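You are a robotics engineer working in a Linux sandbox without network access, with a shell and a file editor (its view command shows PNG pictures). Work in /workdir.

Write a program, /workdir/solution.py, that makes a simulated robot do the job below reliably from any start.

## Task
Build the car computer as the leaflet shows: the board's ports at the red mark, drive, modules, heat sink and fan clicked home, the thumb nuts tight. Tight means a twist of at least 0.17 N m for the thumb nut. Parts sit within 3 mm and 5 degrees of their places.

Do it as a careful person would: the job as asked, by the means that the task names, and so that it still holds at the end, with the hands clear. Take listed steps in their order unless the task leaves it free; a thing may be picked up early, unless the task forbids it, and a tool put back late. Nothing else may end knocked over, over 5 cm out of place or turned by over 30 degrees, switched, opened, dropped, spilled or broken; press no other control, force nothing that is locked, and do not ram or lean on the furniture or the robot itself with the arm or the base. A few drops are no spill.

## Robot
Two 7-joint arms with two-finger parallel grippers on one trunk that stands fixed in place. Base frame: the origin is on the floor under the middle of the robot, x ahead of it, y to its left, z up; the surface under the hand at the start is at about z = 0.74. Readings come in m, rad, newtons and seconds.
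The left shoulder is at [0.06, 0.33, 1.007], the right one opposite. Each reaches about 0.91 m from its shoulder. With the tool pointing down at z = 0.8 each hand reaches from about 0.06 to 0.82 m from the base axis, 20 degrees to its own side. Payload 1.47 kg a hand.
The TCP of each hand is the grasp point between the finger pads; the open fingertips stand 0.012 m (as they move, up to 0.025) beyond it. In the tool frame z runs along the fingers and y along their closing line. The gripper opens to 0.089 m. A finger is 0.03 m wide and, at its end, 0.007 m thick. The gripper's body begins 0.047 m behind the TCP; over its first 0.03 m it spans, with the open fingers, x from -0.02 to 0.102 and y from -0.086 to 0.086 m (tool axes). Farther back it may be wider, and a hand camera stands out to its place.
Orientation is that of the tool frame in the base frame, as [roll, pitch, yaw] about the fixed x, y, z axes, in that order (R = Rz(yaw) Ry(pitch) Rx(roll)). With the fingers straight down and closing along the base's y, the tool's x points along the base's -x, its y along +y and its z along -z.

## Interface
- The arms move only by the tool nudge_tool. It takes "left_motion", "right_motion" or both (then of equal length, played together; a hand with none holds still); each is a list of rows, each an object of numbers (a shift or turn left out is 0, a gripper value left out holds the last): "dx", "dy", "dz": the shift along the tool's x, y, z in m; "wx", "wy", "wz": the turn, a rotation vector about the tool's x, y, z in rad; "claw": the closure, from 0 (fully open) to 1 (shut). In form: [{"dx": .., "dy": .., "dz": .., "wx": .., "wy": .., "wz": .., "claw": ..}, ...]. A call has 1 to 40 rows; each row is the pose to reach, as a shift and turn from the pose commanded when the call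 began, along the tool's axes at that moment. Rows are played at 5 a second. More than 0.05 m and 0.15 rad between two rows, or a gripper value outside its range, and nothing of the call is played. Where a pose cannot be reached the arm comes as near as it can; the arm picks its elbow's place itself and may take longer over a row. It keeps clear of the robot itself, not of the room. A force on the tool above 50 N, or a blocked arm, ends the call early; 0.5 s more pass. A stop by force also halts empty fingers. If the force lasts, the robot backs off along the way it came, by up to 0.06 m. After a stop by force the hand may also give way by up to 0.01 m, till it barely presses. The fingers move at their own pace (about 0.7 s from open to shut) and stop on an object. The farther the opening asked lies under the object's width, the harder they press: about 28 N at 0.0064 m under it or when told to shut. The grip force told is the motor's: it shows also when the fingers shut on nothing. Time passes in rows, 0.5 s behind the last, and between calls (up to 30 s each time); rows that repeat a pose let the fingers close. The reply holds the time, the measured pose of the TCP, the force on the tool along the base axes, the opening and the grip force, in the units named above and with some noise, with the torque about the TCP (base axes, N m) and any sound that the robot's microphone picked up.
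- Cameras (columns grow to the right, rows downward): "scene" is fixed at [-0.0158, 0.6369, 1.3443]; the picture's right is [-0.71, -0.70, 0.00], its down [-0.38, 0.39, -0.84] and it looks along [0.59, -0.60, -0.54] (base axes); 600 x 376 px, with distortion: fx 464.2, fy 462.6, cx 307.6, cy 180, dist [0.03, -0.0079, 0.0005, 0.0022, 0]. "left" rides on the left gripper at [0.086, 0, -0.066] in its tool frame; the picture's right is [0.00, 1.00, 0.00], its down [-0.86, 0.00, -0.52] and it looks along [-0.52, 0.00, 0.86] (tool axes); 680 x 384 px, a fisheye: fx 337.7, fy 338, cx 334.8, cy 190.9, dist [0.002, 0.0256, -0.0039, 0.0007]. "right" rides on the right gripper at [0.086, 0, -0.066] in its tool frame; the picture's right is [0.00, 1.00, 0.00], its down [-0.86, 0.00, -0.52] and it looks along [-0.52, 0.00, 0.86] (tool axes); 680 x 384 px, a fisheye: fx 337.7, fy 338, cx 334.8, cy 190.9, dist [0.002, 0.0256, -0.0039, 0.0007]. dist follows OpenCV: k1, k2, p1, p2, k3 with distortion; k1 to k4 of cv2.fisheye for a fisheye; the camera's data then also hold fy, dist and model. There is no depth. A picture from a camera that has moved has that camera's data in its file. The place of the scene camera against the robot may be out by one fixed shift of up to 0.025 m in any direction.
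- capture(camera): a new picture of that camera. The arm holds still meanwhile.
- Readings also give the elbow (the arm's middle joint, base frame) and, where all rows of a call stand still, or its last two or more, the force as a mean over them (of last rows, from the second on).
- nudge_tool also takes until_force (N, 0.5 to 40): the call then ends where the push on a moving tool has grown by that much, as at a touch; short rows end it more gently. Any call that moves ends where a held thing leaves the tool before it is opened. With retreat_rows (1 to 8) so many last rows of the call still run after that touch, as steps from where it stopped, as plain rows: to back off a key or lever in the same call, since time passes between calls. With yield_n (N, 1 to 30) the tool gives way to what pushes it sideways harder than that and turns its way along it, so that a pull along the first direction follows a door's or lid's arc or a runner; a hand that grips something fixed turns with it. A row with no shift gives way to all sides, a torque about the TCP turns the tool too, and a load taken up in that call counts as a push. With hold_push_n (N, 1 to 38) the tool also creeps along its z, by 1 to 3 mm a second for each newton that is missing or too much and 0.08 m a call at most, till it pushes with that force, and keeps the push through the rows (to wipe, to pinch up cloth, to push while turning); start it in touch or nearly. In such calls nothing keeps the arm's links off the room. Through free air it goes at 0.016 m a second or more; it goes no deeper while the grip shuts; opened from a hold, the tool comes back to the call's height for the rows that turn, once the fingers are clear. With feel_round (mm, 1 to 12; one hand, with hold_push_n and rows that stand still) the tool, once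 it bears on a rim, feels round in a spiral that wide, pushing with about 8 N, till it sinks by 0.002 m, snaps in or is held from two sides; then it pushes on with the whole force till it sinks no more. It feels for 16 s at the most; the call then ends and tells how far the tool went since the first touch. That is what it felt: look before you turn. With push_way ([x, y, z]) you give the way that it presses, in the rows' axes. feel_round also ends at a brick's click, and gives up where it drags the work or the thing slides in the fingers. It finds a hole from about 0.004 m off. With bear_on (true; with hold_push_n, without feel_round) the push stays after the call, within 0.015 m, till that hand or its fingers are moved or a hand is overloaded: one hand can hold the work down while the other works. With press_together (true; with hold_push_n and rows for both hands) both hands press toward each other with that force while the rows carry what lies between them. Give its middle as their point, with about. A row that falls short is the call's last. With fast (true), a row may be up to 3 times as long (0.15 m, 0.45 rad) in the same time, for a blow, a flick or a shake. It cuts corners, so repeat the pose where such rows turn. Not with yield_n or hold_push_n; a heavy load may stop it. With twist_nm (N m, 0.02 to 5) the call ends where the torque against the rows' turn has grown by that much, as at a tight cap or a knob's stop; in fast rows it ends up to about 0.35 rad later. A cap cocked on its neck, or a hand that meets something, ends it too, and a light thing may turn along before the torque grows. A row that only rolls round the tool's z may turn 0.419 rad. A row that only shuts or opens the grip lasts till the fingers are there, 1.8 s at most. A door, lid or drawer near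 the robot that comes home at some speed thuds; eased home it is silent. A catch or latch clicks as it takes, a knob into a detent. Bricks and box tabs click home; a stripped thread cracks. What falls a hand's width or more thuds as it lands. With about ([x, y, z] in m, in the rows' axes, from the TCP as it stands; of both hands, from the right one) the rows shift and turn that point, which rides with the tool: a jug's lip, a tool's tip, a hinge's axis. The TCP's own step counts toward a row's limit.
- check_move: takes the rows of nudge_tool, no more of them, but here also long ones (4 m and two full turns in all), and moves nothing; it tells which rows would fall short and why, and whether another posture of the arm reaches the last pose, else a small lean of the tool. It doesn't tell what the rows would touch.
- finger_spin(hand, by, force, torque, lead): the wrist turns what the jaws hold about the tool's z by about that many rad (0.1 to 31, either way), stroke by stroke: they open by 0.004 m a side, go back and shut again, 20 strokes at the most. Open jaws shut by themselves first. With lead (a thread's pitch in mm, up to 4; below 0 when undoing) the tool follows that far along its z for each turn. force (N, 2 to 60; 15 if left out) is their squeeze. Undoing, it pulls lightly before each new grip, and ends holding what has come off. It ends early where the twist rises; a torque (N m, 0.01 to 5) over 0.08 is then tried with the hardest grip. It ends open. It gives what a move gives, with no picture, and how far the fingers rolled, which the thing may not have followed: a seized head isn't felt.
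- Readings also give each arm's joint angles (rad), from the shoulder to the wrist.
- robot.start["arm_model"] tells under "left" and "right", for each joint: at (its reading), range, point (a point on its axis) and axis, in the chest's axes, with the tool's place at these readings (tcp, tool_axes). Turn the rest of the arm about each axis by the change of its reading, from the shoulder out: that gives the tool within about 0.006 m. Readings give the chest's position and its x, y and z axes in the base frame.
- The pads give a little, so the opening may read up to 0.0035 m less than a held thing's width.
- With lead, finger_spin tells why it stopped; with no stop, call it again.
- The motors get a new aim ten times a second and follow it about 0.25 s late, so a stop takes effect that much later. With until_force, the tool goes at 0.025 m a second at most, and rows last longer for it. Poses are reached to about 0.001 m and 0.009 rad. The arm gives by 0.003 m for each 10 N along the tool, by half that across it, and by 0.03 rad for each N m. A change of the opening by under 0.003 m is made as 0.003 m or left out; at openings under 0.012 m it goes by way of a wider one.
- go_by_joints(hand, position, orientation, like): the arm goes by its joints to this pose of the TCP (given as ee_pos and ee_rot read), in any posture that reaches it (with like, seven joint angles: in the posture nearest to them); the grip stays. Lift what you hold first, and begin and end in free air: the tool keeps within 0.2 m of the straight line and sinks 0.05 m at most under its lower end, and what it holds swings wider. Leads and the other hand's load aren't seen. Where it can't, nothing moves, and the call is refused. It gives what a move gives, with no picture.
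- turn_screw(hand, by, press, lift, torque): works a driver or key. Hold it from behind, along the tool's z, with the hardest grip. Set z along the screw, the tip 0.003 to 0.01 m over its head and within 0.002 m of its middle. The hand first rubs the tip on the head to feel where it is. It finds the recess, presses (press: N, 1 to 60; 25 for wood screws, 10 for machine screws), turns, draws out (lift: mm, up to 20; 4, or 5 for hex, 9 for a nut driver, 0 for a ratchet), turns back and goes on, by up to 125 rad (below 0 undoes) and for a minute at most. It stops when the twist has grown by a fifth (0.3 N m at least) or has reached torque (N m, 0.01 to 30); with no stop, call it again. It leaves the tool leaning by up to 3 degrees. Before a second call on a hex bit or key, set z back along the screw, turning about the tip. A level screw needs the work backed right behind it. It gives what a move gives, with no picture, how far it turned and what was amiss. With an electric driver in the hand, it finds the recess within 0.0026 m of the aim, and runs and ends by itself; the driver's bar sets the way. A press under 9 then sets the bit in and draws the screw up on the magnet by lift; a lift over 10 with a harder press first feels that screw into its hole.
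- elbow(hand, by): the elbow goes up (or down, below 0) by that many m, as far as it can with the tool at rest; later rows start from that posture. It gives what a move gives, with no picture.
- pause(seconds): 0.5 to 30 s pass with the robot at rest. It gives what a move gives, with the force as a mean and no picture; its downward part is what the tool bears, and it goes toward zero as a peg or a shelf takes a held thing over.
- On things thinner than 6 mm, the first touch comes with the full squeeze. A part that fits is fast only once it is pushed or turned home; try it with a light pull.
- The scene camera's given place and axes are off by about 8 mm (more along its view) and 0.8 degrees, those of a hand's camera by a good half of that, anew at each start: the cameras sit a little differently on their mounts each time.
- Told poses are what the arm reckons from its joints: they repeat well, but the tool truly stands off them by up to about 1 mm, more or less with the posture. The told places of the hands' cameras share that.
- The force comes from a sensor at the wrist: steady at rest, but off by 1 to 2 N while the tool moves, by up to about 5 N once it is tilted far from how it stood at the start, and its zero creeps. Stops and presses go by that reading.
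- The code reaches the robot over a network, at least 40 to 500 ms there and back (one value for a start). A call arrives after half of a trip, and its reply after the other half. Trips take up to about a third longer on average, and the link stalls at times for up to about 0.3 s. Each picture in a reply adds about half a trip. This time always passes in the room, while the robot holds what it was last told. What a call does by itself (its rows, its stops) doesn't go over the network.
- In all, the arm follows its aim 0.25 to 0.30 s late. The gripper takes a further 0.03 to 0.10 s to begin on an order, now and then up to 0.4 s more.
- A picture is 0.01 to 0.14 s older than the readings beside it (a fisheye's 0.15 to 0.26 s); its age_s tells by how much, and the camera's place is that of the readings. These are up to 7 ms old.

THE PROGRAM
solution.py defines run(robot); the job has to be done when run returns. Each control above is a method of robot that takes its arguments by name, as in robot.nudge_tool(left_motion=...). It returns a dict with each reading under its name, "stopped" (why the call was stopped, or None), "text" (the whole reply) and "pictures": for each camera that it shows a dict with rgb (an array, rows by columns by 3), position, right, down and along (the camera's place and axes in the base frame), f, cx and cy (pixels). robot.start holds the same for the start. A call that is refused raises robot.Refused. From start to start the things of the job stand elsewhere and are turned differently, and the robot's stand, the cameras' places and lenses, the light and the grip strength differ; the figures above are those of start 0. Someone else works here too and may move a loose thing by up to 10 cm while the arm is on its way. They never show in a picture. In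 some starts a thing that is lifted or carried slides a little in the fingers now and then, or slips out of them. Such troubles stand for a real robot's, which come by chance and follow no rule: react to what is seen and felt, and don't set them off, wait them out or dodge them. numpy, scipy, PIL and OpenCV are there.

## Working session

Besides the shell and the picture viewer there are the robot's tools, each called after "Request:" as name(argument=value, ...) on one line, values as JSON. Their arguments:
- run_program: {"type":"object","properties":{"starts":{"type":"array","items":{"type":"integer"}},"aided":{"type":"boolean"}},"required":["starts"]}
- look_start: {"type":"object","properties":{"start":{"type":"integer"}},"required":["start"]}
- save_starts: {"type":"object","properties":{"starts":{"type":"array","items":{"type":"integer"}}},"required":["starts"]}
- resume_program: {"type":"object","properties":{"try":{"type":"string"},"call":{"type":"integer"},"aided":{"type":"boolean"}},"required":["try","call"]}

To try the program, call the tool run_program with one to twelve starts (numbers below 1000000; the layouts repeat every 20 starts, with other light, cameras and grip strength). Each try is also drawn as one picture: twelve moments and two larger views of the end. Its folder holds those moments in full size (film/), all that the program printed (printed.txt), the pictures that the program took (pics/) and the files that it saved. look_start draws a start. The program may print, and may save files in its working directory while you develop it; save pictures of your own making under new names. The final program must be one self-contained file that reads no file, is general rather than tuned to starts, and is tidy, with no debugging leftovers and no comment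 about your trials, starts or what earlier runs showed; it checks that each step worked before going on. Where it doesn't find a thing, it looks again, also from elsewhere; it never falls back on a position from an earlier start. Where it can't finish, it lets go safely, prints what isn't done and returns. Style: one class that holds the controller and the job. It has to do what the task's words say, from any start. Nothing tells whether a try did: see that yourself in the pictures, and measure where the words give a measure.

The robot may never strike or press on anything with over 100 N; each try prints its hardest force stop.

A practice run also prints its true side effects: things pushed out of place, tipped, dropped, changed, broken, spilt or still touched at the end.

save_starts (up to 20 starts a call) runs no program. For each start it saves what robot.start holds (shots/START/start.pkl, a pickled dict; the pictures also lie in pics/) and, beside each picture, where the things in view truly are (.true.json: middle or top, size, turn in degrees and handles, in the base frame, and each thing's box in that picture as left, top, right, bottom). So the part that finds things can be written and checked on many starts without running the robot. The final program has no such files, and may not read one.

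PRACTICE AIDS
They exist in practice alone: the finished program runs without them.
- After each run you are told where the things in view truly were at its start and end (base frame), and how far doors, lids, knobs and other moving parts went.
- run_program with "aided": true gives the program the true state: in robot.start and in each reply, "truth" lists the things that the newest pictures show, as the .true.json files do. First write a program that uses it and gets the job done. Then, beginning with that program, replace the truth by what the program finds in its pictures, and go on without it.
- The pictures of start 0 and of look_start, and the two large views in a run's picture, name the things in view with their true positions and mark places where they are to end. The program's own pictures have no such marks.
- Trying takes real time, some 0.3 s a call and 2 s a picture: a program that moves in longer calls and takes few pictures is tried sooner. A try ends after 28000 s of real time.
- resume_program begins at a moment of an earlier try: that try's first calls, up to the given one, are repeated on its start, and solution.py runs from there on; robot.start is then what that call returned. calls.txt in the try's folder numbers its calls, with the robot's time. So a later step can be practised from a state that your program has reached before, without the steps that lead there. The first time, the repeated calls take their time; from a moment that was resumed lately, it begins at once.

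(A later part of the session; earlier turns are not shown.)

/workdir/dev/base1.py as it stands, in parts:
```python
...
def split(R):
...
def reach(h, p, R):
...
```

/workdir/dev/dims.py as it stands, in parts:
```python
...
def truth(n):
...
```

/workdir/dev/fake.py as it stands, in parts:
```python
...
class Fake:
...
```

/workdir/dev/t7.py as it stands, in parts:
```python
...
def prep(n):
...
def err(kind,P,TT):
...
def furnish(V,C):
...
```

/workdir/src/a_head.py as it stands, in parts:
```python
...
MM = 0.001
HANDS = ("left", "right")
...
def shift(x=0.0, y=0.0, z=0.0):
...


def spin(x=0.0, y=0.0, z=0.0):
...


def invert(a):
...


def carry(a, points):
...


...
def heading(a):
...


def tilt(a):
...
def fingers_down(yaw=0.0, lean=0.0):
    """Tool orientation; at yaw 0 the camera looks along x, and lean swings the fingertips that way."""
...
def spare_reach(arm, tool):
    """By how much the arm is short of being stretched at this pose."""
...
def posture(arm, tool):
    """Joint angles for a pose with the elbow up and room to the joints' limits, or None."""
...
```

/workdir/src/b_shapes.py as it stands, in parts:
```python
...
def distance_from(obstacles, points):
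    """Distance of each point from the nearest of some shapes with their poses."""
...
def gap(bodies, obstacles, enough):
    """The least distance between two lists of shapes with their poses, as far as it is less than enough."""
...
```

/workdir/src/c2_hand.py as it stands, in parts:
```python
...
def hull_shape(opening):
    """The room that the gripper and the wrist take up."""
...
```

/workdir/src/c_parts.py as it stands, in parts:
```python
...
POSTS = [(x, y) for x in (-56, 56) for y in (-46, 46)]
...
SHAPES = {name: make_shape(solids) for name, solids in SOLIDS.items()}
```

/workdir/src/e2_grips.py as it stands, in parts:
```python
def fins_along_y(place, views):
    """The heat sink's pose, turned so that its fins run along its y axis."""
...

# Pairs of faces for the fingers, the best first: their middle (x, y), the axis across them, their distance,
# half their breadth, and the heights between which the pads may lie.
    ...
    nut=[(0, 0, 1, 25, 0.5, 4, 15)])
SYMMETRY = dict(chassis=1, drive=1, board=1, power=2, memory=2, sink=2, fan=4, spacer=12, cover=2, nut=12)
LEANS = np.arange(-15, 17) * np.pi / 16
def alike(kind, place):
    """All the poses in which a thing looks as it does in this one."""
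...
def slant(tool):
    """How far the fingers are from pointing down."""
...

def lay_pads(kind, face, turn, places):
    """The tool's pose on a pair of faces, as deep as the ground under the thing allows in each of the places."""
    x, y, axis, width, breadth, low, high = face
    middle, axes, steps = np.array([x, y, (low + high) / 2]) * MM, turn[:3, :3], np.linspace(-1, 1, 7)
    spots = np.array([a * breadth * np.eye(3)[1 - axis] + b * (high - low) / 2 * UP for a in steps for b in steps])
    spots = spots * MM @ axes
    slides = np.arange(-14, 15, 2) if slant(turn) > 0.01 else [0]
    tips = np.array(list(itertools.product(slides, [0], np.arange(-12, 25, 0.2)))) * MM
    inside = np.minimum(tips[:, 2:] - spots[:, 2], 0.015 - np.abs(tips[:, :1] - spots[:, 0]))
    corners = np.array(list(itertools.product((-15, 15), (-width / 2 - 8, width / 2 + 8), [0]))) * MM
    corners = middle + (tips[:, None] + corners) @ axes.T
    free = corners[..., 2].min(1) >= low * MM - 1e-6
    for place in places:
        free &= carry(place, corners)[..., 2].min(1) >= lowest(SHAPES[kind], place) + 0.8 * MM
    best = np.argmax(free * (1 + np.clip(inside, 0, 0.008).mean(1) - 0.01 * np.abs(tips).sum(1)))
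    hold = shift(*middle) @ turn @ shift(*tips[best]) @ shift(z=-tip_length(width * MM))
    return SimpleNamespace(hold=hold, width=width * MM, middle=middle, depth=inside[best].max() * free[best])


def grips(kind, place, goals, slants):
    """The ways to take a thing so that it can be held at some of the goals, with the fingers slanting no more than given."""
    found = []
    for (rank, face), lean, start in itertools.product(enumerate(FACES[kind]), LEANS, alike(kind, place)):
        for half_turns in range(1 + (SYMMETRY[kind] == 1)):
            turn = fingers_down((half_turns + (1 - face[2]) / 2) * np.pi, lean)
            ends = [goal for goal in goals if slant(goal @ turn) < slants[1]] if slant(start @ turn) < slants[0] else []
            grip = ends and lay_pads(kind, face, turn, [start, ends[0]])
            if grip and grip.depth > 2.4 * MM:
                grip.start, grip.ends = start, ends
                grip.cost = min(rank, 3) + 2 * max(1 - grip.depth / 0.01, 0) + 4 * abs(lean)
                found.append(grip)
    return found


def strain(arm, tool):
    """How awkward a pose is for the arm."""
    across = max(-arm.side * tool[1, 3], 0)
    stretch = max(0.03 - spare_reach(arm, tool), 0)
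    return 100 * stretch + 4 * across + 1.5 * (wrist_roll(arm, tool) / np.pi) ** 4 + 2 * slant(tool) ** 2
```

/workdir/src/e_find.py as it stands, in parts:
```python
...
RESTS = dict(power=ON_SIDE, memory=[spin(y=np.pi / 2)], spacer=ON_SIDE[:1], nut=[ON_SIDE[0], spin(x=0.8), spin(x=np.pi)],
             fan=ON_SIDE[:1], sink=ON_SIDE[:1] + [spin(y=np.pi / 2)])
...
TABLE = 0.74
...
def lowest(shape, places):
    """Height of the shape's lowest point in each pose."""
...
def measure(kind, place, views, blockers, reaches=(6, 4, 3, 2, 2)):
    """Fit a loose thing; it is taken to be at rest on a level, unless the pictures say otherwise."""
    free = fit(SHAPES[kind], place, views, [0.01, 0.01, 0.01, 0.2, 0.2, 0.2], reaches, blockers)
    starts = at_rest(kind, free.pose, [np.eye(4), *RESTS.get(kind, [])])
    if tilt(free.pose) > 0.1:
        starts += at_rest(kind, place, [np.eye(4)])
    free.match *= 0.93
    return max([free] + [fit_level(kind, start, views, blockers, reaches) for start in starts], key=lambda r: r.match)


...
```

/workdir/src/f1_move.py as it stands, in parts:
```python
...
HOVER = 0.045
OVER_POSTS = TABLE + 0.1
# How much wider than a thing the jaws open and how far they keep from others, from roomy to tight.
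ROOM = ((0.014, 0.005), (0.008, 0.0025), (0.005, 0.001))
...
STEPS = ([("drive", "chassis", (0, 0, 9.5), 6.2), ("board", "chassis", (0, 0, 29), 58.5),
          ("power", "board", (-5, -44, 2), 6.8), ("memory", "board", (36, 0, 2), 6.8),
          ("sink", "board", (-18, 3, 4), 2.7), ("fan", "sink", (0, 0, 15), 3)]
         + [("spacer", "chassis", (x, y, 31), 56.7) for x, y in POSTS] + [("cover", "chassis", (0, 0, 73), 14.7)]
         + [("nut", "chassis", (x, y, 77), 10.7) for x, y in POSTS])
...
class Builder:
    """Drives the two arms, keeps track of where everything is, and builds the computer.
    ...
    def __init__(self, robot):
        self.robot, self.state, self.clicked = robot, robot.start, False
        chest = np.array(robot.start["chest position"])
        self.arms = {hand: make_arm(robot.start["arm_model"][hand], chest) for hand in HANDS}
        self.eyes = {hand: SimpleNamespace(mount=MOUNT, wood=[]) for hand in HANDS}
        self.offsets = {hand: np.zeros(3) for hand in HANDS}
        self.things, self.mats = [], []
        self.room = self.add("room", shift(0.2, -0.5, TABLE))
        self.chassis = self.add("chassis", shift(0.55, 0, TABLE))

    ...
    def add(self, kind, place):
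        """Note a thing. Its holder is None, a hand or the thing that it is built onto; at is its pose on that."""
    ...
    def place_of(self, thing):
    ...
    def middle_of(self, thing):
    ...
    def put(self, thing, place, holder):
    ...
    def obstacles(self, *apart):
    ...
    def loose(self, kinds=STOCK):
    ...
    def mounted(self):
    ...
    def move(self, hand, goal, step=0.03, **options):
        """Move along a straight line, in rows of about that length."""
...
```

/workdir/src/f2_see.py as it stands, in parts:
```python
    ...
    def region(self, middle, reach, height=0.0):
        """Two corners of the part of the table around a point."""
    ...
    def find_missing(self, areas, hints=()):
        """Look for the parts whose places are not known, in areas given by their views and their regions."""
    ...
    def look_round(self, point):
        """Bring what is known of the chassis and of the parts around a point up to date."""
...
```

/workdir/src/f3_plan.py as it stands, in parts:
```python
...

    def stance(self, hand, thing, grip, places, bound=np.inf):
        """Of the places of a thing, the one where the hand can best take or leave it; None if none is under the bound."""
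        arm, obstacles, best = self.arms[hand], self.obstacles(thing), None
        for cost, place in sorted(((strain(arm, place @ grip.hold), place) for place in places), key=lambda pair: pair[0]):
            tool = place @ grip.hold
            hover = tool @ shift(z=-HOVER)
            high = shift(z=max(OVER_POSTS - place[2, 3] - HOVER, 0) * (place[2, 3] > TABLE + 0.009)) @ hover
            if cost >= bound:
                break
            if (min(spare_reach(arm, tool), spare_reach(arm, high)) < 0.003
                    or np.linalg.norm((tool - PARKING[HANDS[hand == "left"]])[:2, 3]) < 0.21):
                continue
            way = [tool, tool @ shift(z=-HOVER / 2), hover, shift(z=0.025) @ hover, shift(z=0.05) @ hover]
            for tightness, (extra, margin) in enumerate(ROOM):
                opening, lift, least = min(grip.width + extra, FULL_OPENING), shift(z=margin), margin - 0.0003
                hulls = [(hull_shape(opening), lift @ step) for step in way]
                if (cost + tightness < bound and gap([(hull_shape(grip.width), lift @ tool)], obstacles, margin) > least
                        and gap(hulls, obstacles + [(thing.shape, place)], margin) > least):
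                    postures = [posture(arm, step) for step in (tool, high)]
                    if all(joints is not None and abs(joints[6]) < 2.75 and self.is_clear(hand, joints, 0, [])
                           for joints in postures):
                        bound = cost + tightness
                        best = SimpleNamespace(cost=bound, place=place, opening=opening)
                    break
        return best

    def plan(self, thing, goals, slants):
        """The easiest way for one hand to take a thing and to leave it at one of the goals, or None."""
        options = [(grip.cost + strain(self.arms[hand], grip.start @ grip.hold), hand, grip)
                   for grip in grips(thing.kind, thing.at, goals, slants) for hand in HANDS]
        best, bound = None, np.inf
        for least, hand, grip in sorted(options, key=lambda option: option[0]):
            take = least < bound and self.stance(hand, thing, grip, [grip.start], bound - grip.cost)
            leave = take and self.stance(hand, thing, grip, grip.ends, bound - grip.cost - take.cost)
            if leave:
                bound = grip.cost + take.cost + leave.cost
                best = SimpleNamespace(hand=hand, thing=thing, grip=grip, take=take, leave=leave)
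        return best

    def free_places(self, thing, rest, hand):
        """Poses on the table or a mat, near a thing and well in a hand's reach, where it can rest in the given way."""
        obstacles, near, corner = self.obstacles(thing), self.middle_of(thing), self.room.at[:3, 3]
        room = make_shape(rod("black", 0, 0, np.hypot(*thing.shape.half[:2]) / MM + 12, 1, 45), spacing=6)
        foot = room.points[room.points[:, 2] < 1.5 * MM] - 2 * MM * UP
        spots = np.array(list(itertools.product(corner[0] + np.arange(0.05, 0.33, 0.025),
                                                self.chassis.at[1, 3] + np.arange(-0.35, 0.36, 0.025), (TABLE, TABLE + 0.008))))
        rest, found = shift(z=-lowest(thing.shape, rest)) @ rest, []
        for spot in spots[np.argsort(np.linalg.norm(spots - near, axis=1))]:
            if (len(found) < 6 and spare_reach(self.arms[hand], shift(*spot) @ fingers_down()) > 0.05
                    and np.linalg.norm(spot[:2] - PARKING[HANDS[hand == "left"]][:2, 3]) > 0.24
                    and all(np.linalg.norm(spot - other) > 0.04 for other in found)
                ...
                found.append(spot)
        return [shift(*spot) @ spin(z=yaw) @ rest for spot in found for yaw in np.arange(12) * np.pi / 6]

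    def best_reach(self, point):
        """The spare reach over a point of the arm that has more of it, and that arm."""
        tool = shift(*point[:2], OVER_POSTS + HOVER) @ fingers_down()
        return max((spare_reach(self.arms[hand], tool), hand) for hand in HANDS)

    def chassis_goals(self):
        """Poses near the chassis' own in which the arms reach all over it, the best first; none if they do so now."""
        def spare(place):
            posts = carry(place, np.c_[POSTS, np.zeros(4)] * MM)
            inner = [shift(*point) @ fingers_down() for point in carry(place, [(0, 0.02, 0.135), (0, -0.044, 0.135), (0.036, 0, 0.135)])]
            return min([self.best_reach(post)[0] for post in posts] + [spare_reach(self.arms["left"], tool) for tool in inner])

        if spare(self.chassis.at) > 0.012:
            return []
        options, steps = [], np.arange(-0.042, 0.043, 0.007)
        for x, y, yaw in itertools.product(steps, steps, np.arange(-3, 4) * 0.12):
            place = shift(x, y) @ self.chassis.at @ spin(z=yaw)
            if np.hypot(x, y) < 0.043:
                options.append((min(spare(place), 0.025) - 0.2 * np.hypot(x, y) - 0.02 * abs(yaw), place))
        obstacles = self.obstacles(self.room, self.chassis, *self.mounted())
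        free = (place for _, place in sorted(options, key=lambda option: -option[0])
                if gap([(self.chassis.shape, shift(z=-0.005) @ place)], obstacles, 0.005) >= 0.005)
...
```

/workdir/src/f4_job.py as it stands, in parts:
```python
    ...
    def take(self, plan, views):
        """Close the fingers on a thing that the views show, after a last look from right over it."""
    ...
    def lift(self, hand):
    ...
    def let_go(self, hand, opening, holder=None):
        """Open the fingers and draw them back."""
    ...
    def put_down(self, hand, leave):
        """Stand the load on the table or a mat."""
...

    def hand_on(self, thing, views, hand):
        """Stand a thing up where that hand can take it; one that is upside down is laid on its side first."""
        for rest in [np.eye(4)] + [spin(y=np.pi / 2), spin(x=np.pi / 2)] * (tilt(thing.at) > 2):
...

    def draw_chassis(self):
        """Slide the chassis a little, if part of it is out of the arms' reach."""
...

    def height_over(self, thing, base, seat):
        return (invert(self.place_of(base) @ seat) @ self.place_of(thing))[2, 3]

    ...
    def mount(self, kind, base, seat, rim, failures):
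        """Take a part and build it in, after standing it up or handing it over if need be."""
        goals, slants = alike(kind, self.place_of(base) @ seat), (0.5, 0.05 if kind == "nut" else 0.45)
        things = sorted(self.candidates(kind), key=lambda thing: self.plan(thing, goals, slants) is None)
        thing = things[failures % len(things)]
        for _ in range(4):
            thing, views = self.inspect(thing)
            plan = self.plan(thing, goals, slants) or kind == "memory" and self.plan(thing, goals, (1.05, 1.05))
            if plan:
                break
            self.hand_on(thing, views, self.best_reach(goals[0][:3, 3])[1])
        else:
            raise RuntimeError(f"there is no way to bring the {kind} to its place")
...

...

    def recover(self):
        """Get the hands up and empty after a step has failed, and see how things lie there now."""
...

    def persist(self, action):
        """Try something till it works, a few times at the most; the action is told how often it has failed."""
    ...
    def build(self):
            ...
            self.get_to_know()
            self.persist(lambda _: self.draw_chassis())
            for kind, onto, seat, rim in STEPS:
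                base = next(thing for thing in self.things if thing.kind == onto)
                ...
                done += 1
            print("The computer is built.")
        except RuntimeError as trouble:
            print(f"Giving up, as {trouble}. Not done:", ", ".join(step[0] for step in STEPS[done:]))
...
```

```bash
cd /workdir; cat > dev/t9.py <<'E'
exec(open('dev/t7.py').read().split("if __name__")[0]); exec(open('dev/fake.py').read())
def scene(n):
    import os
    V,C=prep(n); s=Builder(Fake(n%20)); F=furnish(V,C); s.chassis.at=C; s.room.at=F['room']
    s.mats=[s.add(k,F[k]) for k in ('right_mat','left_mat')]; s.add('leaflet',F['leaflet'])
    W={h:[v for v in V if v.tag=='survey' and v.hand==h] for h in HANDS}
    f=f'/tmp/scene{n}.pkl'
    if os.path.exists(f):
        for k,P in pickle.load(open(f,'rb')): s.add(k,P)
    else:
        t=time.time(); s.find_missing([(W[h],s.region(m.at[:3,3],0.26,0.017)) for h,m in zip(HANDS[::-1],s.mats)])
        for th in s.loose(['sink']): th.at=fins_along_y(th.at,W['left'])
        pickle.dump([(t.kind,t.at) for t in s.loose()],open(f,'wb')); TT=truth(n)
        print(n,'%.0fs'%(time.time()-t),len(s.loose()),' | '.join(th.kind[:3]+' '+err(th.kind,th.at,TT) for th in s.loose()))
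    return s
if __name__=='__main__':
    for n in map(int,sys.argv[1].split(',')): scene(n)
E
export OMP_NUM_THREADS=1; (python3 dev/t9.py 20,21,22,23,24 > /tmp/a.txt 2>&1 &  python3 dev/t9.py 26,27,28,30,32,34 > /tmp/b.txt 2>&1; wait); cat /tmp/a.txt /tmp/b.txt | tr -s ' '
```

```text
20 20s 15 boa [0 0 1] y0 t0/0 | dri [ 0 -1 1] y0 t0/0 | fan [-1 -1 0] y0 t0/0 | sin [-1 -1 -1] y1 t2/0 | cov [0 0 1] y-0 t0/0 | spa [ 0 -1 1] y t0/0 | spa [-1 -1 1] y t0/0 | spa [ 0 -1 1] y t0/0 | spa [ 0 -2 1] y t0/0 | nut [ 0 -1 1] y t0/0 | nut [ 0 -1 1] y t0/0 | nut [ 0 -1 1] y t0/0 | nut [ 0 -1 1] y t0/0 | mem [ 0 -1 0] y-0 t3/0 | pow [ 0 -1 1] y0 t0/0
21 26s 15 boa [1 0 1] y-0 t0/0 | dri [ 0 1 -4] y1 t0/0 | fan [0 0 1] y0 t0/0 | sin [ 0 0 -1] y-1 t5/0 | cov [ 1 1 -1] y0 t0/0 | spa [0 0 0] y t0/0 | spa [0 0 1] y t0/0 | spa [0 0 0] y t0/0 | spa [0 0 1] y t90/90 | nut [0 0 1] y t0/0 | nut [0 0 1] y t0/0 | nut [0 0 1] y t0/0 | nut [ 1 -1 3] y t46/44 | mem [2 0 2] y1 t3/0 | pow [1 0 5] y1 t5/0
22 21s 15 boa [0 0 0] y-0 t11/11 | dri [0 0 0] y-0 t0/0 | fan [0 0 0] y0 t0/0 | sin [-1 0 -5] y0 t0/0 | cov [1 1 0] y0 t7/7 | spa [0 0 0] y t0/0 | spa [0 0 0] y t0/0 | spa [0 0 0] y t0/0 | spa [0 0 0] y t0/0 | nut [1 0 1] y t0/0 | nut [ 1 -2 1] y t0/0 | nut [0 0 1] y t0/0 | nut [0 0 1] y t0/0 | mem [1 1 2] y-1 t5/0 | pow [0 1 2] y-1 t0/0
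23 26s 15 boa [-1 0 0] y1 t18/17 | dri [-1 -1 1] y0 t0/0 | fan [-1 -1 0] y-0 t0/0 | sin [-3 0 -5] y-0 t0/0 | cov [0 1 0] y1 t7/7 | spa [0 0 1] y t0/0 | spa [0 0 1] y t0/0 | spa [0 0 1] y t0/0 | spa [ 0 -1 0] y t0/0 | nut [0 0 1] y t0/0 | nut [ 1 -1 1] y t0/0 | nut [0 0 1] y t0/0 | nut [1 0 1] y t0/0 | mem [0 0 0] y-0 t0/0 | pow [ 4 1 16] y6 t24/91
24 23s 15 boa [-1 0 1] y-0 t10/10 | dri [-1 -1 0] y0 t0/0 | fan [ 0 -1 1] y0 t0/0 | sin [-1 -1 0] y-1 t2/0 | cov [-1 1 0] y1 t7/7 | spa [-1 0 0] y t0/0 | spa [0 0 0] y t0/0 | spa [-1 0 0] y t0/0 | spa [-1 0 1] y t91/90 | nut [0 0 0] y t0/0 | nut [-1 -2 1] y t0/0 | nut [-1 -1 0] y t0/0 | nut [-1 -1 1] y t0/0 | mem [0 0 0] y0 t0/0 | pow [ 0 -1 1] y0 t0/0
26 25s 15 boa [ 1 -1 0] y-0 t0/0 | dri [ 0 -1 0] y0 t0/0 | fan [ 0 -1 0] y0 t0/0 | sin [0 0 0] y0 t0/0 | cov [ 0 0 -1] y0 t0/0 | spa [0 0 0] y t0/0 | spa [0 0 0] y t0/0 | spa [0 0 1] y t0/0 | spa [-1 -1 0] y t0/0 | nut [ 1 -1 1] y t0/0 | nut [0 0 1] y t0/0 | nut [1 0 1] y t46/47 | nut [-1 6 -3] y t46/0 | mem [0 0 0] y-0 t0/0 | pow [ 1 -1 4] y-0 t2/0
27 21s 15 boa [-1 0 1] y0 t10/10 | dri [-1 0 0] y1 t0/0 | fan [-1 0 0] y1 t0/0 | sin [-1 0 -5] y1 t0/0 | cov [ 0 1 -2] y1 t1/0 | spa [ 0 -1 1] y t90/90 | spa [0 1 1] y t90/90 | spa [0 1 0] y t0/0 | spa [-1 0 1] y t90/90 | nut [-1 0 1] y t0/0 | nut [0 0 1] y t0/0 | nut [0 1 1] y t0/0 | nut [0 0 1] y t0/0 | mem [-1 1 3] y-0 t5/0 | pow [0 0 1] y1 t0/0
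28 24s 14 boa [0 0 1] y0 t0/0 | dri [-3 0 -4] y0 t0/0 | fan [-1 0 0] y0 t0/0 | sin [ 0 -1 0] y-0 t0/0 | cov [ 0 0 -1] y0 t0/0 | spa [0 0 0] y t0/0 | spa [-1 0 1] y t0/0 | spa [0 0 1] y t0/0 | nut [1 0 1] y t0/0 | nut [ 0 -1 1] y t0/0 | nut [0 0 1] y t0/0 | nut [0 0 1] y t0/0 | mem [0 0 0] y1 t0/0 | pow [2 0 8] y0 t0/0
30 23s 15 boa [1 1 1] y-0 t15/14 | dri [1 0 0] y-0 t0/0 | fan [ 0 -1 0] y0 t0/0 | sin [-1 -1 -5] y1 t0/0 | cov [0 0 1] y-0 t6/7 | spa [1 1 0] y t0/0 | spa [0 1 0] y t0/0 | spa [ 1 -1 1] y t90/90 | spa [1 0 0] y t0/0 | nut [1 0 1] y t0/0 | nut [1 0 1] y t0/0 | nut [1 0 1] y t46/47 | nut [1 0 2] y t44/43 | mem [ 1 1 -1] y1 t3/0 | pow [1 0 1] y0 t0/0
32 26s 15 boa [2 2 0] y-0 t0/0 | dri [2 1 0] y0 t0/0 | fan [2 1 0] y0 t0/0 | sin [ 1 1 -5] y-0 t0/0 | cov [3 0 0] y0 t0/0 | spa [ 3 -1 1] y t0/0 | spa [ 2 -1 1] y t0/0 | spa [ 2 -1 1] y t0/0 | spa [ 2 -1 1] y t0/0 | nut [ 3 -1 1] y t0/0 | nut [ 2 -1 1] y t0/0 | nut [ 2 -1 1] y t0/0 | nut [ 2 -1 1] y t0/0 | mem [ 3 0 -7] y0 t0/0 | pow [2 2 1] y-0 t0/0
34 22s 15 boa [-1 1 1] y-0 t0/0 | dri [-1 0 1] y0 t0/0 | fan [-1 0 0] y0 t0/0 | sin [-1 0 0] y0 t0/0 | cov [0 1 0] y0 t0/0 | spa [0 0 0] y t0/0 | spa [0 0 0] y t0/0 | spa [-1 0 1] y t90/90 | spa [ 0 -1 1] y t87/90 | nut [ 0 -1 1] y t0/0 | nut [0 0 0] y t0/0 | nut [0 0 1] y t0/0 | nut [ 1 -1 3] y t45/43 | mem [0 2 1] y0 t0/0 | pow [0 0 1] y0 t90/91
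```

```bash
cd /workdir; python3 - <<'E'
p='/workdir/src/e_find.py'; s=open(p).read()
s=s.replace('''    free.match *= 0.93
''','''    feet = [np.r_[carry(start, SHAPES[kind].middle)[:2], lowest(SHAPES[kind], start) + 2 * MM] for start in starts]
    starts = [start for start, foot in zip(starts, feet) if distance_from(blockers, foot[None]) > 0]
    free.match *= 0.93
''')
open(p,'w').write(s)
E
cat > dev/t10.py <<'E'
exec(open('dev/t9.py').read().split("if __name__")[0])
def d(p): return '%s%.1f(w%.0f d%.0f l%.0f/%.0f o%.0f/%.0f)'%(p.hand[0],p.grip.cost+p.take.cost+p.leave.cost,p.grip.width*1e3,p.grip.depth*1e3,np.degrees(slant(p.grip.start@p.grip.hold)),np.degrees(slant(p.leave.place@p.grip.hold)),(p.take.opening-p.grip.width)*1e3,(p.leave.opening-p.grip.width)*1e3)
for n in map(int,sys.argv[1].split(',')):
    s=scene(n); out=[]; t0=time.time()
    G=s.chassis_goals()
    if G:
        p=next(filter(None,(s.plan(s.chassis,[g],(0.05,0.05)) for g in G)),None)
        if p: out.append('CHASSIS '+d(p)+str(((p.leave.place-s.chassis.at)[:2,3]*1e3).round())+'%.0f'%np.degrees(heading(invert(s.chassis.at)@p.leave.place))); s.chassis.at=p.leave.place
        else: out.append('CHASSIS NO')
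    for kind,onto,seat,rim in STEPS:
        base=next(t for t in s.things if t.kind==onto); goals=alike(kind,s.place_of(base)@shift(*np.array(seat)*MM)); sl=(0.5,0.05 if kind=='nut' else 0.45)
        if not s.loose([kind]): out.append(kind+' none'); continue
        th=sorted(s.loose([kind]),key=lambda t:s.plan(t,goals,sl) is None)[0]
        for k in range(3):
            p=s.plan(th,goals,sl)
            if p: out.append(kind[:3]+' '+d(p)); break
            r=s.plan(th,s.free_places(th,np.eye(4),s.best_reach(goals[0][:3,3])[1]),(1.05,1.05))
            if not r: out.append(kind+' STUCK'); break
            out.append('RELAY '+d(r)+'%.0fmm'%(1e3*np.linalg.norm((r.leave.place-th.at)[:2,3]))); th.at=r.leave.place
        s.put(th,p.leave.place if p else goals[0],base)
    print(n,'%.0fs'%(time.time()-t0),' '.join(out).replace(' l0/0','').replace(' o14/14',''))
E
export OMP_NUM_THREADS=1; (python3 dev/t10.py 20,21,22,23,24 > /tmp/a.txt 2>&1 &  python3 dev/t10.py 26,27,28,30,32,34 > /tmp/b.txt 2>&1; wait); cat /tmp/a.txt /tmp/b.txt | tr -s ' '
```

```text
Traceback (most recent call last):
 File "/workdir/dev/t10.py", line 1, in <module>
 exec(open('dev/t9.py').read().split("if __name__")[0])
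 ~~~~^^^^^^^^^^^^^^^^^^^^^^^^^^^^^^^^^^^^^^^^^^^^^^^^^^
 File "<string>", line 1
 exec(open('dev/t7.py').read().split("
 ^
SyntaxError: unterminated string literal (detected at line 1)
Traceback (most recent call last):
 File "/workdir/dev/t10.py", line 1, in <module>
 exec(open('dev/t9.py').read().split("if __name__")[0])
 ~~~~^^^^^^^^^^^^^^^^^^^^^^^^^^^^^^^^^^^^^^^^^^^^^^^^^^
 File "<string>", line 1
 exec(open('dev/t7.py').read().split("
 ^
SyntaxError: unterminated string literal (detected at line 1)
```

```bash
cd /workdir; sed -i '1s/.*/exec(open("dev\/t9.py").read().rsplit("if __name__",1)[0])/' dev/t10.py
export OMP_NUM_THREADS=1; (python3 dev/t10.py 20,21,22,23,24 > /tmp/a.txt 2>&1 &  python3 dev/t10.py 26,27,28,30,32,34 > /tmp/b.txt 2>&1; wait); cat /tmp/a.txt /tmp/b.txt | tr -s ' '
```

```text
20 28s dri l0.3(w54 d9) boa l0.0(w18 d10) pow l0.1(w10 d15) mem l0.0(w4 d15 l3/0) sin l0.0(w46 d12 l2/0) fan l0.5(w40 d7) spa l2.8(w14 d12 l11/11 o14/8) spa r2.0(w14 d12 l11/11 o14/8) spa r1.5(w14 d15 o14/8) spa r1.1(w14 d15 o14/8) cov r0.9(w12 d15) nut l0.6(w25 d11) nut r3.0(w25 d11 o8/14) nut r0.5(w25 d11) nut r0.1(w25 d11)
21 19s drive STUCK boa l0.1(w18 d10) pow l0.1(w10 d15 l5/0) mem l0.0(w4 d15 l3/0) sin l1.0(w46 d10 l12/11) fan l0.5(w40 d7) spa r1.3(w14 d15 o14/8) spa r1.0(w14 d15 o14/8) spa r1.3(w14 d15 o14/8) RELAY r7.9(w14 d4 l45/45 o8/14)114mm spa r1.0(w14 d15 o14/8) cov r0.2(w12 d15) nut r0.3(w25 d11) nut r0.0(w25 d11) nut r0.4(w25 d11) RELAY r2.7(w25 d7 l23/22)59mm nut r0.3(w25 d11)
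22 26s dri l0.2(w54 d9) boa l0.1(w18 d10 l11/0) pow l0.1(w10 d15) mem l0.0(w4 d15 l5/0) sin l0.0(w46 d12) fan l0.5(w40 d7) spa r1.1(w14 d15 o14/8) spa r1.1(w14 d15 o14/8) spa l1.4(w14 d15 o14/8) spa r1.5(w14 d15 o14/8) cov r0.3(w12 d15 l7/0) nut r0.1(w25 d11) nut r0.1(w25 d11) nut l0.4(w25 d11) nut r0.5(w25 d11)
23 24s CHASSIS l2.1(w6 d15)[-35. 21.]-0 dri l0.7(w54 d9) boa l5.8(w52 d3 l5/23) pow l0.4(w10 d15 l24/0) mem l0.0(w4 d15) sin l0.0(w46 d12) fan l0.5(w40 d7) spa r1.0(w14 d15 o14/8) spa r1.4(w14 d15 o14/8) spa l1.4(w14 d15 o14/8) spa l1.8(w14 d15 o14/8) cov r0.3(w12 d15 l7/0) nut r0.0(w25 d11) nut r0.4(w25 d11) nut l0.6(w25 d11) nut l0.4(w25 d11)
24 17s dri l0.3(w54 d9) boa l1.3(w18 d10 l10/0 o8/14) pow l2.1(w10 d15 o5/14) mem l0.0(w4 d15) sin l0.1(w46 d12 l2/0) fan l0.5(w40 d7) spa r1.3(w14 d15 o14/8) spa r2.3(w14 d12 l11/11 o14/8) spa r1.0(w14 d15 o14/8) spacer STUCK cov r0.2(w12 d15 l7/0) nut r0.3(w25 d11) nut l1.5(w25 d11) nut r0.0(w25 d11) RELAY r2.3(w25 d9 l11/11 o8/14)74mm nut r0.0(w25 d11)
26 31s CHASSIS l3.0(w6 d15)[-42. 7.]0 dri l0.3(w54 d9) boa l3.6(w52 d4) pow l0.1(w10 d15 l2/0) mem l0.0(w4 d15) sin l0.0(w46 d12) fan l0.5(w40 d7) spa l2.4(w14 d12 l11/11 o14/8) spa r1.0(w14 d15 o14/8) spa l1.4(w14 d15 o14/8) spa r1.4(w14 d15 o14/8) cov r2.2(w48 d13 l11/11) RELAY r0.0(w25 d11)210mm RELAY r0.0(w25 d11)0mm RELAY r0.0(w25 d11)0mm nut r0.0(w25 d11) RELAY r2.8(w25 d7 l24/22)224mm nut l0.3(w25 d11) RELAY l5.3(w25 d7 l1/45)80mm nut l0.0(w25 d11)
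27 9s dri l0.4(w54 d9) boa l0.4(w18 d10 l10/0) pow l0.1(w10 d15) mem l0.0(w4 d15 l5/0) sin l0.0(w46 d12) fan l0.5(w40 d7) spa r1.1(w14 d15 o14/8) spacer STUCK spacer STUCK spacer STUCK cov r0.4(w12 d15 l1/0) nut r0.1(w25 d11) nut r0.5(w25 d11) nut r0.1(w25 d11) nut l0.4(w25 d11)
28 20s drive STUCK boa l0.2(w18 d10) pow l0.1(w10 d15) mem l0.0(w4 d15) sin l0.0(w46 d12) fan l0.5(w40 d7) spa r2.5(w14 d12 l11/11 o14/8) spa l1.4(w14 d15 o14/8) spa r1.1(w14 d15 o14/8) spacer none cov r1.3(w12 d13 l11/11) nut l0.7(w25 d11) nut l0.3(w25 d11) nut r0.1(w25 d11) RELAY r0.0(w25 d11)113mm nut l1.1(w25 d11)
30 19s dri l0.6(w54 d9) boa l0.2(w18 d10 l15/0) pow l0.1(w10 d15) mem l0.9(w4 d12 l10/11) sin l0.0(w46 d12) fan l0.5(w40 d7) spa r1.6(w14 d15 o14/8) spa r1.2(w14 d15 o14/8) spa l1.5(w14 d15 o14/8) spacer STUCK cov r0.4(w12 d15 l6/0) nut r0.6(w25 d11) nut r0.2(w25 d11) RELAY r2.0(w25 d8 l35/11)66mm nut l0.4(w25 d11) RELAY r2.3(w25 d6 l34/11)162mm nut r0.1(w25 d11)
32 23s dri l0.3(w54 d9) boa l0.0(w18 d10) pow l0.1(w10 d15) memory STUCK sin l0.0(w46 d12) fan l0.5(w40 d7) spa r1.0(w14 d15 o14/8) spa r1.3(w14 d15 o14/8) spa r1.0(w14 d15 o14/8) spa r1.3(w14 d15 o14/8) cov r0.2(w12 d15) nut r0.0(w25 d11) nut r0.3(w25 d11) nut r0.0(w25 d11) nut r0.3(w25 d11)
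34 12s dri l0.4(w54 d9) boa l1.7(w18 d7 l11/11) RELAY l8.7(w44 d5 l34/56)196mm pow l0.1(w10 d15) mem l0.1(w4 d15) sin l0.0(w46 d12) fan l0.5(w40 d7) spa r1.3(w14 d15 o14/8) spa l3.0(w14 d12 l11/11 o14/8) spacer STUCK spacer STUCK cov r0.1(w12 d15) nut r0.3(w25 d11) nut l1.9(w25 d11) nut r0.0(w25 d11) RELAY r2.0(w25 d8 l34/11)42mm nut r0.7(w25 d11)
```

```bash
cd /workdir; cat > dev/t11.py <<'E'
exec(open("dev/t9.py").read().rsplit("if __name__",1)[0])
s=scene(27); th=[t for t in s.loose(['spacer']) if tilt(t.at)>1]
for t in th:
    goals=s.free_places(t,np.eye(4),'right'); print(t.at[:3,3],t.at[:3,2],len(goals))
    G=grips('spacer',t.at,goals,(1.05,1.05))
    for g in G:
        tool=g.start@g.hold; ob=s.obstacles(t)
        print('  d%.1f sl %.0f'%(g.depth*1e3,np.degrees(slant(tool))),(g.hold[:3,3]*1e3).round(),'y_z %.2f'%tool[2,1],'gap %.1f'%(1e3*gap([(hull_shape(g.width),tool)],ob,0.01)),'self %.1f'%(1e3*gap([(hull_shape(g.width+.008),tool)],[(t.shape,t.at)],0.01)),posture(s.arms['right'],tool),bool(s.stance('right',t,g,[g.start])),bool(s.stance('right',t,g,g.ends)))
s=scene(26); print(s.chassis.at[:3,3],np.degrees(heading(s.chassis.at)),[m.at[:3,3] for m in s.mats])
for g in s.chassis_goals(): print(((g-s.chassis.at)[:2,3]*1e3).round(),np.degrees(heading(invert(s.chassis.at)@g)).round(),[round(s.best_reach(p)[0]*1e3) for p in carry(g,np.c_[POSTS,np.zeros(4)]*MM)])
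E
python3 dev/t11.py
```

```text
[ 0.52 -0.06  0.75] [-0.17  0.99  0.  ] 72
  d4.5 sl 34 [23.  0. 45.] y_z -0.00 gap -13.1 self 4.0 [ 0.89  0.8  -0.14  1.51 -0.4   1.23 -0.75] False True
  d4.5 sl 34 [23.  0. 45.] y_z 0.00 gap -3.7 self 4.0 [0.12 0.51 0.25 2.06 0.82 0.65 1.06] False True
  d3.8 sl 45 [22.  0. 46.] y_z -0.00 gap -9.4 self 4.0 [ 0.96  0.94 -0.17  1.32 -0.46  1.43 -0.72] False True
  d3.6 sl 45 [22.  0. 47.] y_z 0.00 gap -8.1 self 4.0 [0.03 0.57 0.27 2.03 1.02 0.78 0.83] False True
  d4.5 sl 56 [20.  0. 49.] y_z -0.00 gap -19.1 self 4.0 [ 1.01  1.12 -0.2   1.08 -0.52  1.65 -0.72] False True
  d4.5 sl 56 [20.  0. 49.] y_z 0.00 gap -19.4 self 4.0 [-0.07  0.65  0.29  1.99  1.13  0.93  0.67] False True
  d4.5 sl 56 [-20.   0.  49.] y_z -0.00 gap -5.7 self 4.0 [ 1.01  1.12 -0.2   1.08 -0.52  1.65  2.42] False True
  d4.5 sl 56 [-20.   0.  49.] y_z -0.00 gap -18.1 self 4.0 [-0.07  0.65  0.29  1.99  1.13  0.93 -2.47] False True
  d3.8 sl 45 [-22.   0.  46.] y_z -0.00 gap -9.9 self 4.0 [ 0.96  0.94 -0.17  1.32 -0.46  1.43  2.42] False True
  d3.6 sl 45 [-22.   0.  47.] y_z -0.00 gap -3.2 self 4.0 [ 0.03  0.57  0.27  2.03  1.02  0.78 -2.31] False True
  d4.5 sl 34 [-23.   0.  45.] y_z -0.00 gap -13.1 self 4.0 [ 0.89  0.8  -0.14  1.51 -0.4   1.23  2.39] False False
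  d4.5 sl 34 [-23.   0.  45.] y_z -0.00 gap -3.7 self 4.0 [ 0.12  0.51  0.25  2.06  0.82  0.65 -2.08] False False
[ 0.6  -0.31  0.75] [-0.12  0.99  0.  ] 72
  d4.5 sl 34 [23.  0. 45.] y_z 0.00 gap -13.3 self 4.0 [ 0.48  0.62 -0.2   1.84 -0.6   0.9  -0.95] False True
  d4.5 sl 34 [23.  0. 45.] y_z 0.00 gap -20.2 self 4.0 [-0.33  0.66  0.18  1.76  0.54  0.98  0.91] False True
  d3.6 sl 45 [22.  0. 47.] y_z 0.00 gap -13.3 self 4.0 [ 0.58  0.71 -0.23  1.77 -0.71  1.04 -0.83] False True
  d3.6 sl 45 [22.  0. 47.] y_z 0.00 gap -49.6 self 4.0 [-0.42  0.76  0.22  1.67  0.64  1.14  0.81] False True
  d4.5 sl 56 [20.  0. 49.] y_z 0.00 gap -19.4 self 4.0 [ 0.67  0.82 -0.27  1.67 -0.78  1.19 -0.74] False True
  d4.5 sl 56 [20.  0. 49.] y_z 0.00 gap -49.7 self 4.0 [-0.5   0.88  0.25  1.55  0.71  1.3   0.75] False True
  d4.5 sl 56 [-20.   0.  49.] y_z -0.00 gap -10.5 self 4.0 [ 0.67  0.82 -0.27  1.68 -0.78  1.19  2.4 ] False True
  d4.5 sl 56 [-20.   0.  49.] y_z -0.00 gap -49.8 self 4.0 [-0.5   0.88  0.25  1.55  0.71  1.3  -2.39] False True
  d3.6 sl 45 [-22.   0.  47.] y_z -0.00 gap -3.8 self 4.0 [ 0.58  0.71 -0.23  1.77 -0.71  1.04  2.32] False True
  d3.6 sl 45 [-22.   0.  47.] y_z -0.00 gap -49.2 self 4.0 [-0.42  0.76  0.22  1.67  0.64  1.14 -2.33] False True
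  d4.5 sl 34 [-23.   0.  45.] y_z -0.00 gap -3.8 self 4.0 [ 0.48  0.62 -0.2   1.84 -0.6   0.9   2.19] False True
  d4.5 sl 34 [-23.   0.  45.] y_z -0.00 gap -20.2 self 4.0 [-0.33  0.66  0.18  1.76  0.54  0.98 -2.23] False True
[ 0.46 -0.02  0.75] [ 0.13 -0.99  0.  ] 72
  d4.5 sl 34 [23.  0. 45.] y_z 0.00 gap -3.1 self 4.0 [0.22 0.38 0.21 2.26 1.02 0.58 0.95] False True
  d4.5 sl 34 [23.  0. 45.] y_z 0.00 gap -10.7 self 4.0 [ 0.94  0.69 -0.12  1.68 -0.39  1.2  -0.64] False True
  d3.6 sl 45 [22.  0. 47.] y_z 0.00 gap -8.0 self 4.0 [0.13 0.43 0.2  2.24 1.22 0.74 0.71] False True
  d3.6 sl 45 [22.  0. 47.] y_z 0.00 gap -12.1 self 4.0 [ 1.01  0.83 -0.14  1.5  -0.44  1.41 -0.61] False True
  d4.5 sl 56 [20.  0. 49.] y_z 0.00 gap -19.3 self 4.0 [0.02 0.51 0.22 2.22 1.31 0.91 0.53] False True
  d4.5 sl 56 [20.  0. 49.] y_z 0.00 gap -19.4 self 4.0 [ 1.07  1.01 -0.17  1.29 -0.49  1.63 -0.61] False True
  d4.5 sl 56 [-20.   0.  49.] y_z -0.00 gap -15.5 self 4.0 [ 0.02  0.51  0.22  2.22  1.31  0.91 -2.61] False True
  d4.5 sl 56 [-20.   0.  49.] y_z -0.00 gap -13.6 self 4.0 [ 1.07  1.   -0.17  1.29 -0.49  1.63  2.53] False True
  d3.6 sl 45 [-22.   0.  47.] y_z -0.00 gap -0.9 self 4.0 [ 0.13  0.43  0.2   2.24  1.22  0.74 -2.44] False True
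  d3.6 sl 45 [-22.   0.  47.] y_z -0.00 gap -12.1 self 4.0 [ 1.01  0.83 -0.14  1.5  -0.44  1.41  2.53] False True
  d4.5 sl 34 [-23.   0.  45.] y_z -0.00 gap -2.8 self 4.0 [ 0.22  0.38  0.21  2.26  1.02  0.58 -2.19] False True
  d4.5 sl 34 [-23.   0.  45.] y_z -0.00 gap -10.7 self 4.0 [ 0.94  0.69 -0.12  1.68 -0.39  1.2   2.5 ] False True
[0.7  0.07 0.74] 112.42728250258156 [array([ 0.67, -0.18,  0.74]), array([0.68, 0.35, 0.74])]
[-42.   7.] 0.0 [-7, 52, 67, 134]
[-35.  21.] 0.0 [-8, 52, 65, 132]
[-42.   7.] -21.0 [-1, 77, 42, 126]
[-35.  21.] -21.0 [-2, 78, 40, 124]
[-42.   7.] -7.0 [-6, 60, 59, 132]
[-35.  21.] -7.0 [-7, 61, 56, 131]
```

```bash
cd /workdir; python3 - <<'E'
p='/workdir/src/e2_grips.py'; s=open(p).read()
a=s.index('# Pairs of faces'); b=s.index('SYMMETRY =')
s=s[:a]+'''# Pairs of faces for the fingers: how much worse they are than the best, their middle (x, y), the axis across them,
# their distance, half their breadth, and the heights between which the pads may lie.
FACES = dict(
    chassis=[(0, x, 0, 1, 62, 14, 10.7, 15.7) for x in (-29, 29)]
    + [(7, x, y, axis, 5.8, 0.5, 62, 87) for x, y in POSTS for axis in (0, 1)],
    drive=[(0, 0, 0, 1, 54, 38, 1, 10), (2, 0, 0, 0, 78, 26, 1, 10)],
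    board=[(0, 0, 46, 1, 18, 28, 7.8, 18), (1, 0, 46, 0, 57.6, 9, 3, 18), (2, -18, 3, 0, 52, 26, 2.6, 6.7),
           (1, -5, -44, 1, 16, 25, 2.6, 8.8), (1, 36, 0, 0, 10, 37, 2.6, 8.8)],
    power=[(0, 0, 0, 1, 10, 22, 8.8, 28), (3, 0, 0, 0, 44, 4, 1, 28), (3, 0, 0, 0, 44, 4, 9, 32)],
    memory=[(0, 0, 0, 0, 3.6, 30, 10, 25), (3, 0, 0, 1, 68, 2, 10, 30)],
    sink=[(0, 0, 0, 0, 46, 22, 6, 18), (1, 0, 0, 1, 46, 22, 6, 18)],
    fan=[(0, 0, 0, 0, 40, 20, 4.5, 12)],
    spacer=[(0, 0, 0, 1, 14, 0.5, 18, 42)],
    cover=[(0, 0, 0, 1, 12, 23, 6, 22), (1, 0, 0, 0, 48, 6, 6, 22)],
    nut=[(0, 0, 0, 1, 25, 0.5, 4, 15)])
'''+s[b:]
s=s.replace('def lay_pads(kind, face, turn, places):','def lay_pads(kind, face, turn, places, spare):').replace('    x, y, axis, width, breadth, low, high = face','    cost, x, y, axis, width, breadth, low, high = face')
s=s.replace('lowest(SHAPES[kind], place) + 0.8 * MM','lowest(SHAPES[kind], place) + spare')
s=s.replace('''    return SimpleNamespace(hold=hold, width=width * MM, middle=middle, depth=inside[best].max() * free[best])
''','''    depth = inside[best].max() * free[best]
    return SimpleNamespace(hold=hold, width=width * MM, middle=middle, depth=depth, cost=cost + 6 * max(1 - depth / 0.01, 0) ** 2)
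''')
a=s.index('    found = []\n    for (rank'); b=s.index('def strain')
s=s[:a]+'''    found = []
    for face, lean, start, half_turns in itertools.product(
            FACES[kind], LEANS, alike(kind, place), range(1 + (SYMMETRY[kind] == 1))):
        turn = fingers_down((half_turns + (1 - face[3]) / 2) * np.pi, lean)
        ends = [goal for goal in goals if slant(goal @ turn) < slants[1]] if slant(start @ turn) < slants[0] else []
        depth = np.inf
        for spare in (0.8 * MM, 2.6 * MM) if ends else ():
            grip = lay_pads(kind, face, turn, [start, ends[0]], spare)
            if 2.4 * MM < grip.depth < depth:
                grip.start, grip.ends, depth = start, ends, grip.depth
                grip.cost += 8 * slant(ends[0] @ turn) * (slants[1] < 1)
                found.append(grip)
    return found


'''+s[b:]
open(p,'w').write(s)

p='/workdir/src/f3_plan.py'; s=open(p).read()
s=s.replace('''            high = shift(z=max(OVER_POSTS - place[2, 3] - HOVER, 0) * (place[2, 3] > TABLE + 0.009)) @ hover
''','''            high = shift(z=OVER_POSTS - place[2, 3]) @ tool if place[2, 3] > TABLE + 0.009 and thing.at is not place else hover
''')
s=s.replace('''    def stance(self, hand, thing, grip, places, bound=np.inf):''','''    def stance(self, hand, thing, grip, places, bound=np.inf):''')
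a=s.index('    def plan(self'); b=s.index('    def free_places')
s=s[:a]+'''    def plan(self, thing, goals, slants, place=None):
        """The easiest way for one hand to take a thing, where it is or at a given place, and to leave it at one of the goals."""
        options = [(grip.cost + strain(self.arms[hand], grip.start @ grip.hold), hand, grip) for hand in HANDS
                   for grip in grips(thing.kind, thing.at if place is None else place, goals, slants)]
        best, bound = None, np.inf
        for least, hand, grip in sorted(options, key=lambda option: option[0]):
            take = least < bound and self.stance(hand, thing, grip, [grip.start], bound - grip.cost)
            leave = take and self.stance(hand, thing, grip, grip.ends, bound - grip.cost - take.cost)
            if leave:
                bound = grip.cost + take.cost + leave.cost
                best = SimpleNamespace(hand=hand, thing=thing, grip=grip, take=take, leave=leave, cost=bound)
        return best

    def plan_relay(self, thing, hand):
        """A way to stand a thing up where that hand can take it, or else to lay it down where it can be stood up."""
        upright = self.free_places(thing, np.eye(4), hand)
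        plan = self.plan(thing, upright, STEEP)
        if plan and plan.cost < 9 or tilt(thing.at) < 1:
            return plan
        bound = plan.cost - 2 if plan else np.inf
        for rest in RESTS.get(thing.kind, [spin(y=np.pi / 2)]):
            for goal in self.free_places(thing, rest, hand)[::2]:
                second = self.plan(thing, upright, STEEP, goal)
                first = second and second.cost < bound and self.plan(thing, alike(thing.kind, goal), STEEP)
                if first:
                    plan, bound = first, second.cost
                    if bound < 7:
                        return plan
        return plan

'''+s[b:]
a=s.index('    def best_reach')
s=s[:a]+'''    def best_reach(self, point):
        """The spare reach over a point of the arm that has more of it, and that arm."""
        tool = shift(*point[:2], OVER_POSTS + 0.035) @ fingers_down()
        return max((spare_reach(self.arms[hand], tool), hand) for hand in HANDS)

    def chassis_goals(self):
        """Poses near the chassis' own in which the arms reach all over it, the best first; none if they do so now."""
        def spare(place):
            posts = carry(place, np.c_[POSTS, np.zeros(4)] * MM)
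            middle = shift(*place[:2, 3], OVER_POSTS + 0.035) @ fingers_down()
            return min([self.best_reach(post)[0] for post in posts] + [spare_reach(self.arms["left"], middle) - 0.03])

        now, obstacles = self.chassis.at, self.obstacles(self.room, self.chassis, *self.mounted())
        if spare(now) > 0.012:
            return []
        ways = [np.array([x, y, 0]) for x in np.arange(0, -0.12, -0.01) for y in np.arange(-0.06, 0.061, 0.01)]
        ways.sort(key=lambda way: 0.25 * np.linalg.norm(way) - min(spare(shift(*way) @ now), 0.025))
        goals = (shift(*way) @ now for way in ways if spare(shift(*way) @ now) > spare(now) + 0.005
                 and gap([(self.chassis.shape, shift(*way * part, ) @ shift(z=-0.005) @ now) for part in (0.5, 1)], obstacles, 0.005) >= 0.005)
        return list(itertools.islice(goals, 6))
'''
s=s.replace('shift(*way * part, )','shift(*way * part)').replace('len(found) < 6','len(found) < 8').replace("for yaw in np.arange(12) * np.pi / 6]","for yaw in np.arange(16) * np.pi / 8]")
s=s.replace("if place[2, 3] > TABLE + 0.009 and thing.at is not place else hover","if place[2, 3] > TABLE + 0.009 and place is not grip.start else hover")
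open(p,'w').write(s)

p='/workdir/src/f1_move.py'; s=open(p).read()
s=s.replace('''# How much wider''','''STEEP = (1.05, 1.25)
# How much wider''').replace("self.things, self.mats = [], []","self.things, self.mats, self.drawn = [], [], np.zeros(3)")
open(p,'w').write(s)

p='/workdir/src/f4_job.py'; s=open(p).read()
a=s.index('    def hand_on'); b=s.index('    def height_over')
s=s[:a]+'''    def slide(self, thing, goals):
        """Slide the chassis, held by itself or by its cover, to the first of the goals for that thing that a hand can reach."""
        plan = next(filter(None, (self.plan(thing, [goal], (0.05, 0.05)) for goal in goals)), None)
        if plan:
            way = (plan.leave.place - thing.at)[:3, 3] * [1, 1, 0]
            self.take(plan, [])
            self.move(plan.hand, shift(*way) @ self.tool(plan.hand), 0.005)
            self.let_go(plan.hand, plan.leave.opening)
            self.drawn += way
        return plan

'''+s[b:]
s=s.replace('''        goals, slants = alike(kind''','''        if self.slide(self.chassis, self.chassis_goals()):
            self.look_round(self.middle_of(self.chassis))
        goals, slants = alike(kind''')
s=s.replace('''            self.hand_on(thing, views, self.best_reach(goals[0][:3, 3])[1])
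''','''            relay = self.plan_relay(thing, self.best_reach(goals[0][:3, 3])[1])
            if not relay:
                raise RuntimeError(f"there is no way to take the {kind}")
            self.take(relay, views)
            self.lift(relay.hand)
            self.put_down(relay.hand, relay.leave)
''').replace("self.plan(thing, goals, (1.05, 1.05))","self.plan(thing, goals, STEEP)")
s=s.replace('''            self.persist(lambda _: self.draw_chassis())
''','').replace('''            print("The computer is built.")
''','''            self.put_back()
            print("The computer is built.")
''').replace('''    def recover(self):''','''    def put_back(self):
        """Slide the finished computer back to where its chassis stood."""
        if np.linalg.norm(self.drawn) > 0.02:
            cover = next(thing for thing in self.things if thing.kind == "cover")
            self.put(cover, self.place_of(cover), None)
            self.slide(cover, [shift(*-part * self.drawn) @ cover.at for part in (1, 0.8, 0.6)])

    def recover(self):''')
open(p,'w').write(s)
E
rm /tmp/scene*.pkl; python3 - <<'E'
p='/workdir/dev/t10.py'; s=open(p).read()
s=s.replace("r=s.plan(th,s.free_places(th,np.eye(4),s.best_reach(goals[0][:3,3])[1]),(1.05,1.05))","r=s.plan_relay(th,s.best_reach(goals[0][:3,3])[1])").replace('range(3)','range(4)')
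open(p,'w').write(s)
p='/workdir/dev/t9.py'; s=open(p).read()
s=s.replace("        print(n,'%.0fs'","        if __name__=='__main__' and sys.argv[0].endswith('t9.py'): print(n,'%.0fs'")
open(p,'w').write(s)
E
export OMP_NUM_THREADS=1; (timeout 550 python3 dev/t10.py 20,21,23,24,27 > /tmp/a.txt 2>&1 & timeout 550 python3 dev/t10.py 26,28,30,32,34 > /tmp/b.txt 2>&1; wait); cat /tmp/a.txt /tmp/b.txt | tr -s ' ' | sed -E 's/(dri|pow|mem|sin|fan|cov|nut|boa) [lr]0\.[0-9]\([^)]*\) ?//g; s/spa [lr]1\.[0-9]\([^)]*\) ?//g'
```

```text
(no output)
```

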